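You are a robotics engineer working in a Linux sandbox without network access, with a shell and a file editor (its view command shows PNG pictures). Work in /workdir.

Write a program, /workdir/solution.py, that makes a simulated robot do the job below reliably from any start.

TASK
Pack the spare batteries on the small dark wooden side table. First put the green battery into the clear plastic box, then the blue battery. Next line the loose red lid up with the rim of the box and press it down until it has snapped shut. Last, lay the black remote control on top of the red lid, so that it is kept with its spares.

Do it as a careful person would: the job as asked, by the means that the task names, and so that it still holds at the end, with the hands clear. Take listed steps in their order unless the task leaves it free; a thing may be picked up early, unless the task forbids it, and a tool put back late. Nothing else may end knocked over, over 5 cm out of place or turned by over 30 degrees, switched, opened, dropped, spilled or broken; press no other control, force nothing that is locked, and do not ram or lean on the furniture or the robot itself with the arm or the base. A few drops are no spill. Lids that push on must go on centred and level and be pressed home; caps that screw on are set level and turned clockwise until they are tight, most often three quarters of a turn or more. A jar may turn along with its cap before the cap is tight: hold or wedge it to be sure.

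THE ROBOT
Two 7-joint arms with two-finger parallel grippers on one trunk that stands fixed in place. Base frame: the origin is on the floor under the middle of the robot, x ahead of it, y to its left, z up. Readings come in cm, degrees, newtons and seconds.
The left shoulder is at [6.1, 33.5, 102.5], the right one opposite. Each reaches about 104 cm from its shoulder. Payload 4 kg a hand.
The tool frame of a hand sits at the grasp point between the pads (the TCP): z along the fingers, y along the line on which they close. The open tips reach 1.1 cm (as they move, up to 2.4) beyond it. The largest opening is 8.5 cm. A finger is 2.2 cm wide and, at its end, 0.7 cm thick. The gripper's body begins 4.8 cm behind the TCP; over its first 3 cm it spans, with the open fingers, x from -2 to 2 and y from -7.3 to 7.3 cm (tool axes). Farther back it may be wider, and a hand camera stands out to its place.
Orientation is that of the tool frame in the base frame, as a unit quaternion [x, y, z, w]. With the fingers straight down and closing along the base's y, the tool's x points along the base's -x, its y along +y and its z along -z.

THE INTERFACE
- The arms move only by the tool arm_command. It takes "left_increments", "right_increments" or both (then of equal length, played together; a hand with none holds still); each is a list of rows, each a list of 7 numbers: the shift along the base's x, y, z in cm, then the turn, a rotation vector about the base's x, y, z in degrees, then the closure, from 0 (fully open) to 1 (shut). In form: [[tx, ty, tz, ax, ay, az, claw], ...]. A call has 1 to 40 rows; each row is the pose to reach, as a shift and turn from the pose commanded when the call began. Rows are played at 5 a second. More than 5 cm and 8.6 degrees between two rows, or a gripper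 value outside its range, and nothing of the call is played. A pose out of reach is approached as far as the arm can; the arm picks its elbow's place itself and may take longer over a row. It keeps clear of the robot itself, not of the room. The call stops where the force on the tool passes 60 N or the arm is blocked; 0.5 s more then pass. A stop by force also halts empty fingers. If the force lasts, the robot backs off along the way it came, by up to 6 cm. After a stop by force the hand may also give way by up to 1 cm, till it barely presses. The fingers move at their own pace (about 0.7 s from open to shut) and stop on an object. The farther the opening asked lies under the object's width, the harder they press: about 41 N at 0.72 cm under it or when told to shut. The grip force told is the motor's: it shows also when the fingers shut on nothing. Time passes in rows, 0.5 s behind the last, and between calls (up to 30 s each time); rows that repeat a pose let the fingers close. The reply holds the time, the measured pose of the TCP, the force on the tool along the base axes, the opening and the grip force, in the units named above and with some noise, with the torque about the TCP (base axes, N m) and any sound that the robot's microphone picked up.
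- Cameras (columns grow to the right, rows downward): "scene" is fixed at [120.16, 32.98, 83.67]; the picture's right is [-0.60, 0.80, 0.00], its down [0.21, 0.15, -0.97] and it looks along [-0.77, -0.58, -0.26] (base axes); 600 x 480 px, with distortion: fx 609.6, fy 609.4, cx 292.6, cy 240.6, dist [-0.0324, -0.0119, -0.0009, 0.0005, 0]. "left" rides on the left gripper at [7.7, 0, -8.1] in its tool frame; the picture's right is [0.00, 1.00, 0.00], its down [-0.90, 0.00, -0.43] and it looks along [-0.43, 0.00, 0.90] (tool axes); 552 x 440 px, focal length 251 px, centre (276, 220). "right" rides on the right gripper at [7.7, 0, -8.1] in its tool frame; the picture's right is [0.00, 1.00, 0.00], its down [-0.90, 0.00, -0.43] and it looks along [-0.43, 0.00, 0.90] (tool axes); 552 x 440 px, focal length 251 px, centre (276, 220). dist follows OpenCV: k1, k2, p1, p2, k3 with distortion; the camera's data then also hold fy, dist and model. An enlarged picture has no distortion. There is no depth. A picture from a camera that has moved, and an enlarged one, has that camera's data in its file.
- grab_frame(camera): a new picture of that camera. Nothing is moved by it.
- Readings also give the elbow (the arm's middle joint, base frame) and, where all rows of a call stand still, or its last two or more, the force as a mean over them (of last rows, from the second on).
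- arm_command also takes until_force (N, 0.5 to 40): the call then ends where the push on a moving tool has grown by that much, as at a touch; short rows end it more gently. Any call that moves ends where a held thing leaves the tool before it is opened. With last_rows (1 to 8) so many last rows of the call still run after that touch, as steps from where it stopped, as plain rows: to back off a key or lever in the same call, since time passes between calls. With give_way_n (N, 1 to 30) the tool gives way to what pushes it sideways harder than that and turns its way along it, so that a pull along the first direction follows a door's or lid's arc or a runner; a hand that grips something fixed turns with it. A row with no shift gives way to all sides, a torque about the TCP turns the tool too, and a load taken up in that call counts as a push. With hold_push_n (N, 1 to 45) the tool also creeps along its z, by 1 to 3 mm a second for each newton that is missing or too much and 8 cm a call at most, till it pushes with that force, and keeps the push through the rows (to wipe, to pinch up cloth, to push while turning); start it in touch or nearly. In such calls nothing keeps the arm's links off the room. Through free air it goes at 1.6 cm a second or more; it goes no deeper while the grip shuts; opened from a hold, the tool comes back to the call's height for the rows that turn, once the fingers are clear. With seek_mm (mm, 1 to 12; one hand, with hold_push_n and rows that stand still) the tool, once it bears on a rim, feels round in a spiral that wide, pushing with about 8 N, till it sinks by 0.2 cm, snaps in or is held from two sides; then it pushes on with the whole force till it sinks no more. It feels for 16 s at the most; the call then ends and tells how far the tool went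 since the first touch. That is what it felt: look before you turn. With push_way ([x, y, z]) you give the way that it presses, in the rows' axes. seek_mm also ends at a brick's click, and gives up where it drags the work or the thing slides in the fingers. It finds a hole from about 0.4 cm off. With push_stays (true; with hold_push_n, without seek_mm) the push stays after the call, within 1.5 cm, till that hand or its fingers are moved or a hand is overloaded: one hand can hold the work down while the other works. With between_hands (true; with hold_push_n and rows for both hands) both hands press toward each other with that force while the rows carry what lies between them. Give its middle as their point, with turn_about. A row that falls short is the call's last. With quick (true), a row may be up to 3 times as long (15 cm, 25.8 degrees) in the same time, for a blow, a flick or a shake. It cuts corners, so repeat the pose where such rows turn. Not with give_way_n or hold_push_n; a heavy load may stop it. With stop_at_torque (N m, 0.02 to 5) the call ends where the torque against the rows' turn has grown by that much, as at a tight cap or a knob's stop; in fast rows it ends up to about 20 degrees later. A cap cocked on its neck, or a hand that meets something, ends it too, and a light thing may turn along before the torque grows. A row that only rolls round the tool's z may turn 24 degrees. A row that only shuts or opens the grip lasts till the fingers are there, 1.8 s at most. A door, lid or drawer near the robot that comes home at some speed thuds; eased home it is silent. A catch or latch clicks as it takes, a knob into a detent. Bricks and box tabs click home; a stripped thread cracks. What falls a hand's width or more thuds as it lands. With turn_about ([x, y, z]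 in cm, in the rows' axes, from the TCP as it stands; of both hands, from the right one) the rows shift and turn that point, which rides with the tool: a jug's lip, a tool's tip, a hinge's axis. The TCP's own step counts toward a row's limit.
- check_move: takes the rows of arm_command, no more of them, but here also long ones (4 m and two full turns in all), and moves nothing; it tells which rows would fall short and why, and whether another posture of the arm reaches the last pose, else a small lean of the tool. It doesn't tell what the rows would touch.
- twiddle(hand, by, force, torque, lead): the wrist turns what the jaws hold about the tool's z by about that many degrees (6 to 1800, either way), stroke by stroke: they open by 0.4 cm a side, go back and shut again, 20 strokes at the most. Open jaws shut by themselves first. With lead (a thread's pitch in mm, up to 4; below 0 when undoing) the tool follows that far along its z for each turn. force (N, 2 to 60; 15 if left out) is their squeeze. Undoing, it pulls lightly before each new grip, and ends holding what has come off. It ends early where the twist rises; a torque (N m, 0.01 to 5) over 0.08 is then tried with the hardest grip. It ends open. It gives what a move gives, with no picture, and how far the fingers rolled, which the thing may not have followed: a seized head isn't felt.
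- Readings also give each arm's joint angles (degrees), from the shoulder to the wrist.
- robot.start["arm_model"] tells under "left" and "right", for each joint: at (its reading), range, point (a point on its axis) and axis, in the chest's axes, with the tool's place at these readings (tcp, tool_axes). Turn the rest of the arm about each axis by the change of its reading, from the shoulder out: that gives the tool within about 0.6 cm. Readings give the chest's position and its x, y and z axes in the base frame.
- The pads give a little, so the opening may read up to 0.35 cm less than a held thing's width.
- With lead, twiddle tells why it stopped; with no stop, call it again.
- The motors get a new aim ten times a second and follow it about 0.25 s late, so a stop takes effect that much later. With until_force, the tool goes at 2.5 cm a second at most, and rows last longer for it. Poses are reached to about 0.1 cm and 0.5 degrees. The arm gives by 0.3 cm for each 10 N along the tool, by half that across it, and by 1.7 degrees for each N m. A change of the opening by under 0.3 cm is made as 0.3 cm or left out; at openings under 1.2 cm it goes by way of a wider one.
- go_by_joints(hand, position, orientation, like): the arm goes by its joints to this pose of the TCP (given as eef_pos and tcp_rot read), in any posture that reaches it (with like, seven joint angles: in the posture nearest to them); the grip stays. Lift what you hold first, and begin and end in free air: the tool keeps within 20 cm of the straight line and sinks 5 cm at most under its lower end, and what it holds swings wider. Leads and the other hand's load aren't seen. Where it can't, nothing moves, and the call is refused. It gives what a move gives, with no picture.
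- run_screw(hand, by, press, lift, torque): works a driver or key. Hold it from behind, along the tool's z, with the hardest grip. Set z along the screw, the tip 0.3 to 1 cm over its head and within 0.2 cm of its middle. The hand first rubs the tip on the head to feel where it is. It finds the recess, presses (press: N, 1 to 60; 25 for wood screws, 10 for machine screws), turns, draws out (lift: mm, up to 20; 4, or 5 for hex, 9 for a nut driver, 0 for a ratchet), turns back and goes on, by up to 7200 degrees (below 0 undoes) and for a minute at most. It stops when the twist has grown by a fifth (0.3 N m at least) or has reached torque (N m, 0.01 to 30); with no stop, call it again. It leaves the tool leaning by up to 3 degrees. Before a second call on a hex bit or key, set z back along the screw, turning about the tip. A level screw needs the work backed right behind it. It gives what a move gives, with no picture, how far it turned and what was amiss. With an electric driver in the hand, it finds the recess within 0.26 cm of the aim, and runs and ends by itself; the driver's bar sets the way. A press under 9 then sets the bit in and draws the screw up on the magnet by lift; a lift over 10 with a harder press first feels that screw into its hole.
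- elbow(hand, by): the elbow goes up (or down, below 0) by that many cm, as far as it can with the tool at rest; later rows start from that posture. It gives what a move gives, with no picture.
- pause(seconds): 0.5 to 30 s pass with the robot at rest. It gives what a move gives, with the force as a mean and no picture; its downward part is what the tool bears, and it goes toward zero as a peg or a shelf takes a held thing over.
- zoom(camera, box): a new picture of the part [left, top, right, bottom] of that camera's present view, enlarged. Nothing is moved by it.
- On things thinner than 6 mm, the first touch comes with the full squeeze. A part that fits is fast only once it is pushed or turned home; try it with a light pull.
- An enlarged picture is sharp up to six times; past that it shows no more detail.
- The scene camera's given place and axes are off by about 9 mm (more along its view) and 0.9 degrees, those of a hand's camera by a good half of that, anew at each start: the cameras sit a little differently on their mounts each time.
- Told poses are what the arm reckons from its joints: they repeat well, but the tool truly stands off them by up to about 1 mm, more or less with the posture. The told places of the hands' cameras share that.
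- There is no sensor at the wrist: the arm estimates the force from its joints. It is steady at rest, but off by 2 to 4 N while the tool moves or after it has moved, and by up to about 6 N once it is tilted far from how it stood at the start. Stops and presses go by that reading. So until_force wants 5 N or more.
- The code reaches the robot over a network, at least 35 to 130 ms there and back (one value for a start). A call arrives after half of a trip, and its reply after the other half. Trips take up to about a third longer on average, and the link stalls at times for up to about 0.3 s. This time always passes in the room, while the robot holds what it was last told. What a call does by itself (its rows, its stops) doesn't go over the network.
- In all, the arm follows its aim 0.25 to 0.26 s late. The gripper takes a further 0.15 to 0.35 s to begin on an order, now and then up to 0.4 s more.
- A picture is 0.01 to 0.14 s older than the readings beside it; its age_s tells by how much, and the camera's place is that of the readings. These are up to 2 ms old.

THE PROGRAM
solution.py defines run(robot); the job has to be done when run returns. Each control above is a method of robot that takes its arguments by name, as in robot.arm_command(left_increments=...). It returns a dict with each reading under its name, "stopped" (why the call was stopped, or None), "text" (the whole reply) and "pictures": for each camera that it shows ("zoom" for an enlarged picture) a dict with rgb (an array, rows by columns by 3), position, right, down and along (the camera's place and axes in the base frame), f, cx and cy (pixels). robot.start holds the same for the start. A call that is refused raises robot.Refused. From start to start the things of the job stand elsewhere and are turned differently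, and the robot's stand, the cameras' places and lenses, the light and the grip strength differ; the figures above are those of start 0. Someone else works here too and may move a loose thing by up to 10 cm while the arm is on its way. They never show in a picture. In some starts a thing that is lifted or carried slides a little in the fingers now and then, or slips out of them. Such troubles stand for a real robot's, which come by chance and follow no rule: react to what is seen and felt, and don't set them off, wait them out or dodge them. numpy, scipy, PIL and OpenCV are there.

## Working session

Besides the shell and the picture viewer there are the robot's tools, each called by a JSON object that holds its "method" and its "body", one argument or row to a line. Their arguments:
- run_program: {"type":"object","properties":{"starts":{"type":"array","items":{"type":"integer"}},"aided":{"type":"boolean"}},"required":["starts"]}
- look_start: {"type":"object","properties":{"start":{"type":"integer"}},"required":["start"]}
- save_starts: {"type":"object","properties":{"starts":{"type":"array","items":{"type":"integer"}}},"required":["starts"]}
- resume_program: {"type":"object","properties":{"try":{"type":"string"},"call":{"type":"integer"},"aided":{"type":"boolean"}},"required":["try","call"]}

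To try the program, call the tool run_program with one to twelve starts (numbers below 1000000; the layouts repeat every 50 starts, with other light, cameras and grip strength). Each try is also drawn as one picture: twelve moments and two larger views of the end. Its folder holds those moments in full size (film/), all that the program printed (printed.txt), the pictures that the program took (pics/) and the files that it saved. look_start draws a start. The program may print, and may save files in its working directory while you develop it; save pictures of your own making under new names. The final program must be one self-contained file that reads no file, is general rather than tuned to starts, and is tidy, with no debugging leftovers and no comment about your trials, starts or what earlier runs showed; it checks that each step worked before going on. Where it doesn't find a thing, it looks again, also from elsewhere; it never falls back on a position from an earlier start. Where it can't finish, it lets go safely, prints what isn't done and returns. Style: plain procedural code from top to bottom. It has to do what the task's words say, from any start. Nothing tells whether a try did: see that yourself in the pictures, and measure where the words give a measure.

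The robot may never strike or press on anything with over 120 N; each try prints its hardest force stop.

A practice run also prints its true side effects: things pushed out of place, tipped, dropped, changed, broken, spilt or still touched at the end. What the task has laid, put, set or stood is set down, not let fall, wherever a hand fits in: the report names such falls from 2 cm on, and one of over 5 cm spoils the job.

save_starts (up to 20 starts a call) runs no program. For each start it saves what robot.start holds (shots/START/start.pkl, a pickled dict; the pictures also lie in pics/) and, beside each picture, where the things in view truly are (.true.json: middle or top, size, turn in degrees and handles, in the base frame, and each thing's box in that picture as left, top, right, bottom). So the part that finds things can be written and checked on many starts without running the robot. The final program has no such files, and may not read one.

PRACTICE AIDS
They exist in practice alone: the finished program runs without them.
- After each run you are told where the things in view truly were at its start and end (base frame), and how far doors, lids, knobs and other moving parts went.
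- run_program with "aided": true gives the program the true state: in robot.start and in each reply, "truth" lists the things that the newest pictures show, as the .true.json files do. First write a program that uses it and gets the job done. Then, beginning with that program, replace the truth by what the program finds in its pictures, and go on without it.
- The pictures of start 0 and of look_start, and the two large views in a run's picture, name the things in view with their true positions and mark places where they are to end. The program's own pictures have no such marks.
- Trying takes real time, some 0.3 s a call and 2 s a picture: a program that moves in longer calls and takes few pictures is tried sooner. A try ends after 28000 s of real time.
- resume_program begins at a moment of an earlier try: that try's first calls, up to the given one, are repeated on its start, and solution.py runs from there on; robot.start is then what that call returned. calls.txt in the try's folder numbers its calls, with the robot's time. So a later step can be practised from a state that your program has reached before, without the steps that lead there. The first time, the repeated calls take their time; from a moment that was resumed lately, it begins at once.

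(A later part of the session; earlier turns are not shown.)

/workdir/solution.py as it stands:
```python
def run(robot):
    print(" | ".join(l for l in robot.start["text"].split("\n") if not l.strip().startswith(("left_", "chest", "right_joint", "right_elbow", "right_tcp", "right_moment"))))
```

{"method": "resume_program", "body": {
  "try": "038_start49",
  "call": 128
}}

```text
start 49: the program ran to its end; ended at 225 s after 0 calls; force stops 0; side effects: none; picture: runs/042_start49/film.png
truly, at the start (base frame, cm): rechargeable battery middle [86.6, 6.7, 47.7], turned -93.0 degrees; food box middle [78.9, -23.6, 50.0], turned -177.0 degrees; rechargeable battery middle [72.5, -8.0, 47.7], turned -91.0 degrees; disc player remote middle [58.2, 2.9, 47.9], turned 151.0 degrees; lid middle [59.5, -18.4, 48.8], turned -90.0 degrees; disc player remote stop button middle [55.2, -0.3, 49.0], slid to -0.0 (shut 0.0, open 0.2); disc player remote play button middle [57.1, -1.3, 49.0], slid to -0.0 (shut 0.0, open 0.2); disc player remote eject button middle [56.0, -3.4, 49.0], slid to -0.0 (shut 0.0, open 0.2)
truly, at the end (base frame, cm): rechargeable battery middle [81.5, -24.2, 48.1], turned 2.0 degrees; food box middle [78.9, -24.2, 50.0], turned -177.0 degrees; rechargeable battery middle [78.2, -25.1, 48.1], turned -168.0 degrees; disc player remote middle [58.3, 2.8, 47.9], turned 146.0 degrees; lid middle [78.9, -24.2, 52.9], turned -177.0 degrees; disc player remote stop button middle [55.0, -0.1, 49.1], slid to -0.0 (shut 0.0, open 0.2); disc player remote play button middle [56.9, -1.4, 49.1], slid to -0.0 (shut 0.0, open 0.2); disc player remote eject button middle [55.5, -3.4, 49.1], slid to -0.0 (shut 0.0, open 0.2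); coaster middle [82.0, -1.4, 47.2], turned -90.0 degrees
truly, parts that move: disc player remote stop button slides from 0 (shut) to 2 (open) mm: -0 at the start, -0 to -0 on the way, -0 at the end; disc player remote play button slides from 0 (shut) to 2 (open) mm: -0 at the start, -0 to -0 on the way, -0 at the end; disc player remote eject button slides from 0 (shut) to 2 (open) mm: -0 at the start, -0 to -0 on the way, -0 at the end
time: 224.8 | right_eef_pos: [58.11, 2.76, 54.7] | right_contact_force: [-1.8, -1.5, -0.2] | right_width: 3.76 | right_finger_force: 0.2 | right joints allow a turn about the tool's z of: [230.0, -180.0] | stopped in row 6 (right hand): the held thing left the tool; the commanded pose is now the measured one
```

{"method": "resume_program", "body": {
  "try": "038_start42",
  "call": 67
}}

```text
start 42: the program ran to its end; ended at 117 s after 0 calls; force stops 0; side effects: none; picture: runs/043_start42/film.png
truly, at the start (base frame, cm): rechargeable battery middle [77.3, 7.7, 47.7], turned 88.0 degrees; food box middle [71.9, -19.7, 50.0], turned -77.0 degrees; rechargeable battery middle [66.0, -7.7, 47.7], turned -90.0 degrees; disc player remote middle [60.2, 3.5, 47.9], turned -110.0 degrees; lid middle [54.5, -19.8, 48.3], turned -90.0 degrees; disc player remote play button middle [64.5, 3.1, 49.0], slid to -0.0 (shut 0.0, open 0.2); disc player remote eject button middle [66.8, 2.3, 49.0], slid to -0.0 (shut 0.0, open 0.2); disc player remote stop button middle [63.8, 1.0, 49.0], slid to -0.0 (shut 0.0, open 0.2); grey cushion middle [22.1, -48.0, 52.3]; coaster middle [77.0, -2.7, 47.2], turned -90.0 degrees
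truly, at the end (base frame, cm): rechargeable battery middle [71.1, -16.6, 48.1], turned 105.0 degrees; food box middle [71.9, -19.7, 50.0], turned -77.0 degrees; rechargeable battery middle [72.6, -22.8, 48.1], turned -77.0 degrees; disc player remote middle [60.2, 3.5, 47.9], turned -110.0 degrees; lid middle [71.3, -19.8, 53.6], turned -77.0 degrees; coaster middle [77.0, -2.7, 47.2], turned -90.0 degrees; disc player remote stop button middle [63.8, 1.0, 49.0], slid to -0.0 (shut 0.0, open 0.2); disc player remote eject button middle [66.8, 2.3, 49.0], slid to -0.0 (shut 0.0, open 0.2); disc player remote play button middle [64.5, 3.1, 49.0], slid to -0.0 (shut 0.0, open 0.2)
truly, parts that move: disc player remote play button slides from 0 (shut) to 2 (open) mm: -0 at the start, -0 to -0 on the way, -0 at the end; disc player remote eject button slides from 0 (shut) to 2 (open) mm: -0 at the start, -0 to -0 on the way, -0 at the end; disc player remote stop button slides from 0 (shut) to 2 (open) mm: -0 at the start, -0 to -0 on the way, -0 at the end
time: 117.3 | right_eef_pos: [69.13, -12.2, 58.38] | right_contact_force: [-2.7, -1.5, 1.9] | right_width: 0.84 | right_finger_force: 0.0 | right joints allow a turn about the tool's z of: [200.0, -210.0] | stopped in row 1 (right hand): the held thing left the tool; the commanded pose is now the measured one
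```

```bash
cd /workdir && cp final_v2.py solution.py && cmp solution.py runs/038_start40/solution.py && echo "restored: identical to the tested program" && wc -l solution.py
```

```text
restored: identical to the tested program
1226 solution.py
```

{"method": "run_program", "body": {
  "starts": [288]
}}

```text
start 288: the program ran to its end; ended at 267 s after 154 calls; force stops 0; side effects: none; picture: runs/044_start288/film.png
truly, at the start (base frame, cm): rechargeable battery middle [86.2, 5.4, 47.7], turned -25.0 degrees; food box middle [82.0, -17.7, 50.0], turned 94.0 degrees; rechargeable battery middle [71.0, -8.2, 47.7], turned -90.0 degrees; disc player remote middle [62.0, 3.1, 47.9], turned -12.0 degrees; lid middle [59.5, -20.3, 48.3], turned -90.0 degrees; disc player remote eject button middle [62.3, 9.8, 49.0], slid to -0.0 (shut 0.0, open 0.2); disc player remote play button middle [61.8, 7.4, 49.0], slid to -0.0 (shut 0.0, open 0.2); disc player remote stop button middle [63.9, 7.0, 49.0], slid to -0.0 (shut 0.0, open 0.2)
truly, at the end (base frame, cm): rechargeable battery middle [82.7, -16.0, 48.1], turned -85.0 degrees; food box middle [82.7, -17.7, 50.0], turned 94.0 degrees; rechargeable battery middle [83.6, -21.4, 48.1], turned -97.0 degrees; disc player remote middle [82.3, -17.8, 54.7], turned 6.0 degrees; lid middle [82.7, -17.7, 52.9], turned -86.0 degrees; disc player remote play button middle [80.8, -13.8, 55.8], slid to -0.0 (shut 0.0, open 0.2); disc player remote eject button middle [80.5, -11.4, 55.8], slid to -0.0 (shut 0.0, open 0.2); disc player remote stop button middle [83.0, -13.6, 55.8], slid to -0.0 (shut 0.0, open 0.2); coaster middle [82.0, -3.2, 47.2], turned -90.0 degrees
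truly, parts that move: disc player remote eject button slides from 0 (shut) to 2 (open) mm: -0 at the start, -0 to -0 on the way, -0 at the end; disc player remote play button slides from 0 (shut) to 2 (open) mm: -0 at the start, -0 to -0 on the way, -0 at the end; disc player remote stop button slides from 0 (shut) to 2 (open) mm: -0 at the start, -0 to -0 on the way, -0 at the end
Done: both batteries are in the shut box and the remote lies on its lid.
```

```bash
cd /workdir && cmp solution.py final_v2.py && d=$(ls -d runs/*_start288) && echo $d && cp $d/film.png pics/b.png && python - <<E
import itertools
L=[l.split()[-1] for l in open('$d/calls.txt') if l.strip()]
print(' '.join({'arm_command':'%d','grab_frame':'P%.0s','go_by_joints':'J%.0s'}[k]%len(list(g)) for k,g in itertools.groupby(L)))
E
```

```text
runs/044_start288
1 J 1 P 1 P 1 P 1 P 1 P 2 J 1 P 1 P 1 P 1 P 1 P 1 P 15 P 1 P 1 P 7 P 6 P 1 P 1 P 7 P 6 P 1 P 1 P 1 P 1 P 13 P 1 P 1 P 7 P 8 P 1 P 1 P 8 P 7 P 6 P 1 P
```

View /workdir/pics/b.png

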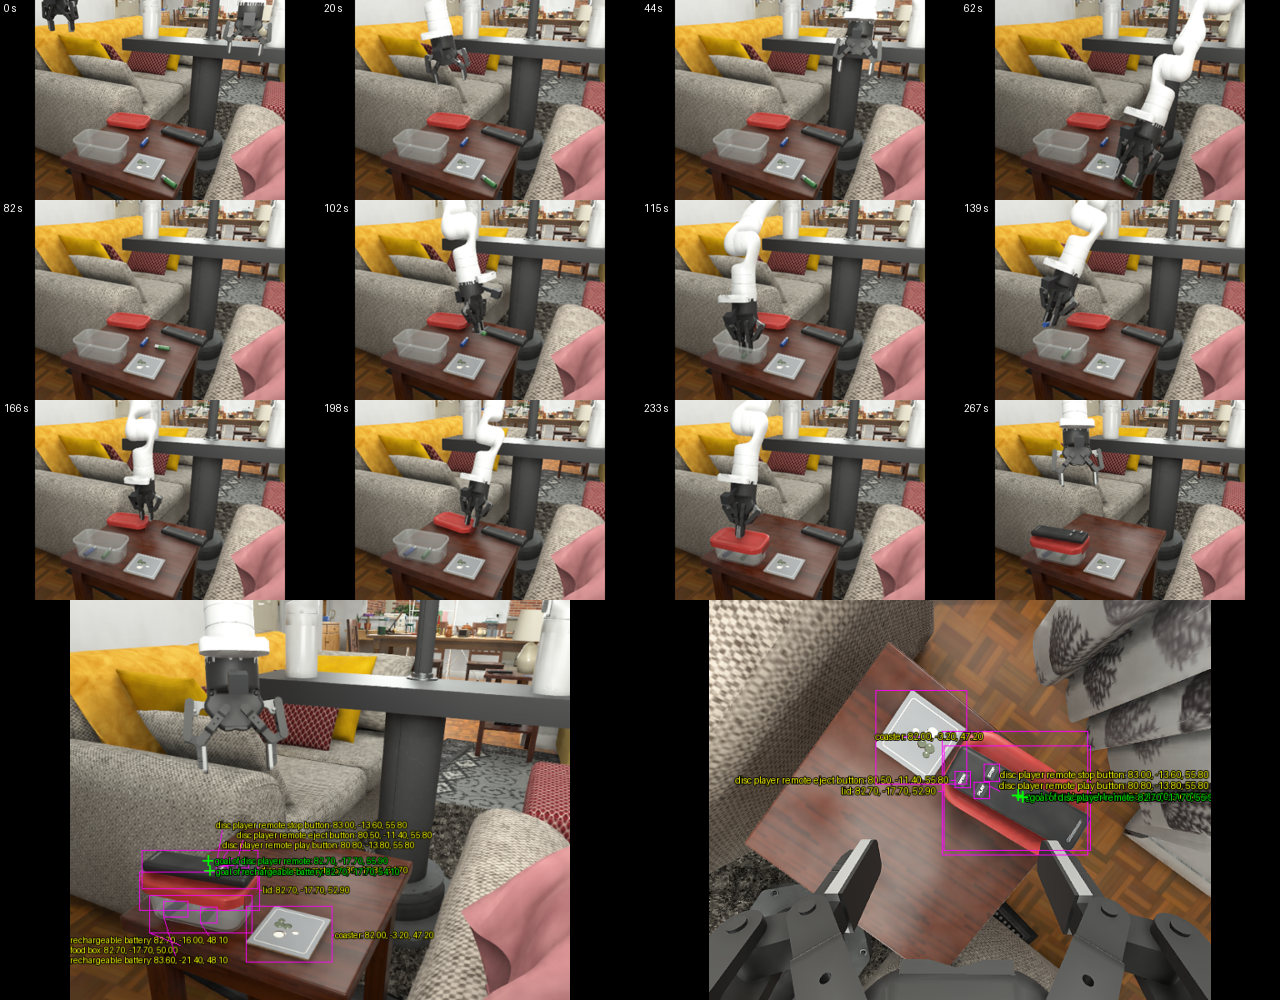

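```bash
cd /workdir && cmp solution.py final_v2.py && echo same && python3 -m py_compile solution.py && echo compiles && wc -l solution.py && grep -nE "open\(|pickle|imwrite|truth|\.save\(" solution.py
```

```text
same
compiles
1226 solution.py
```

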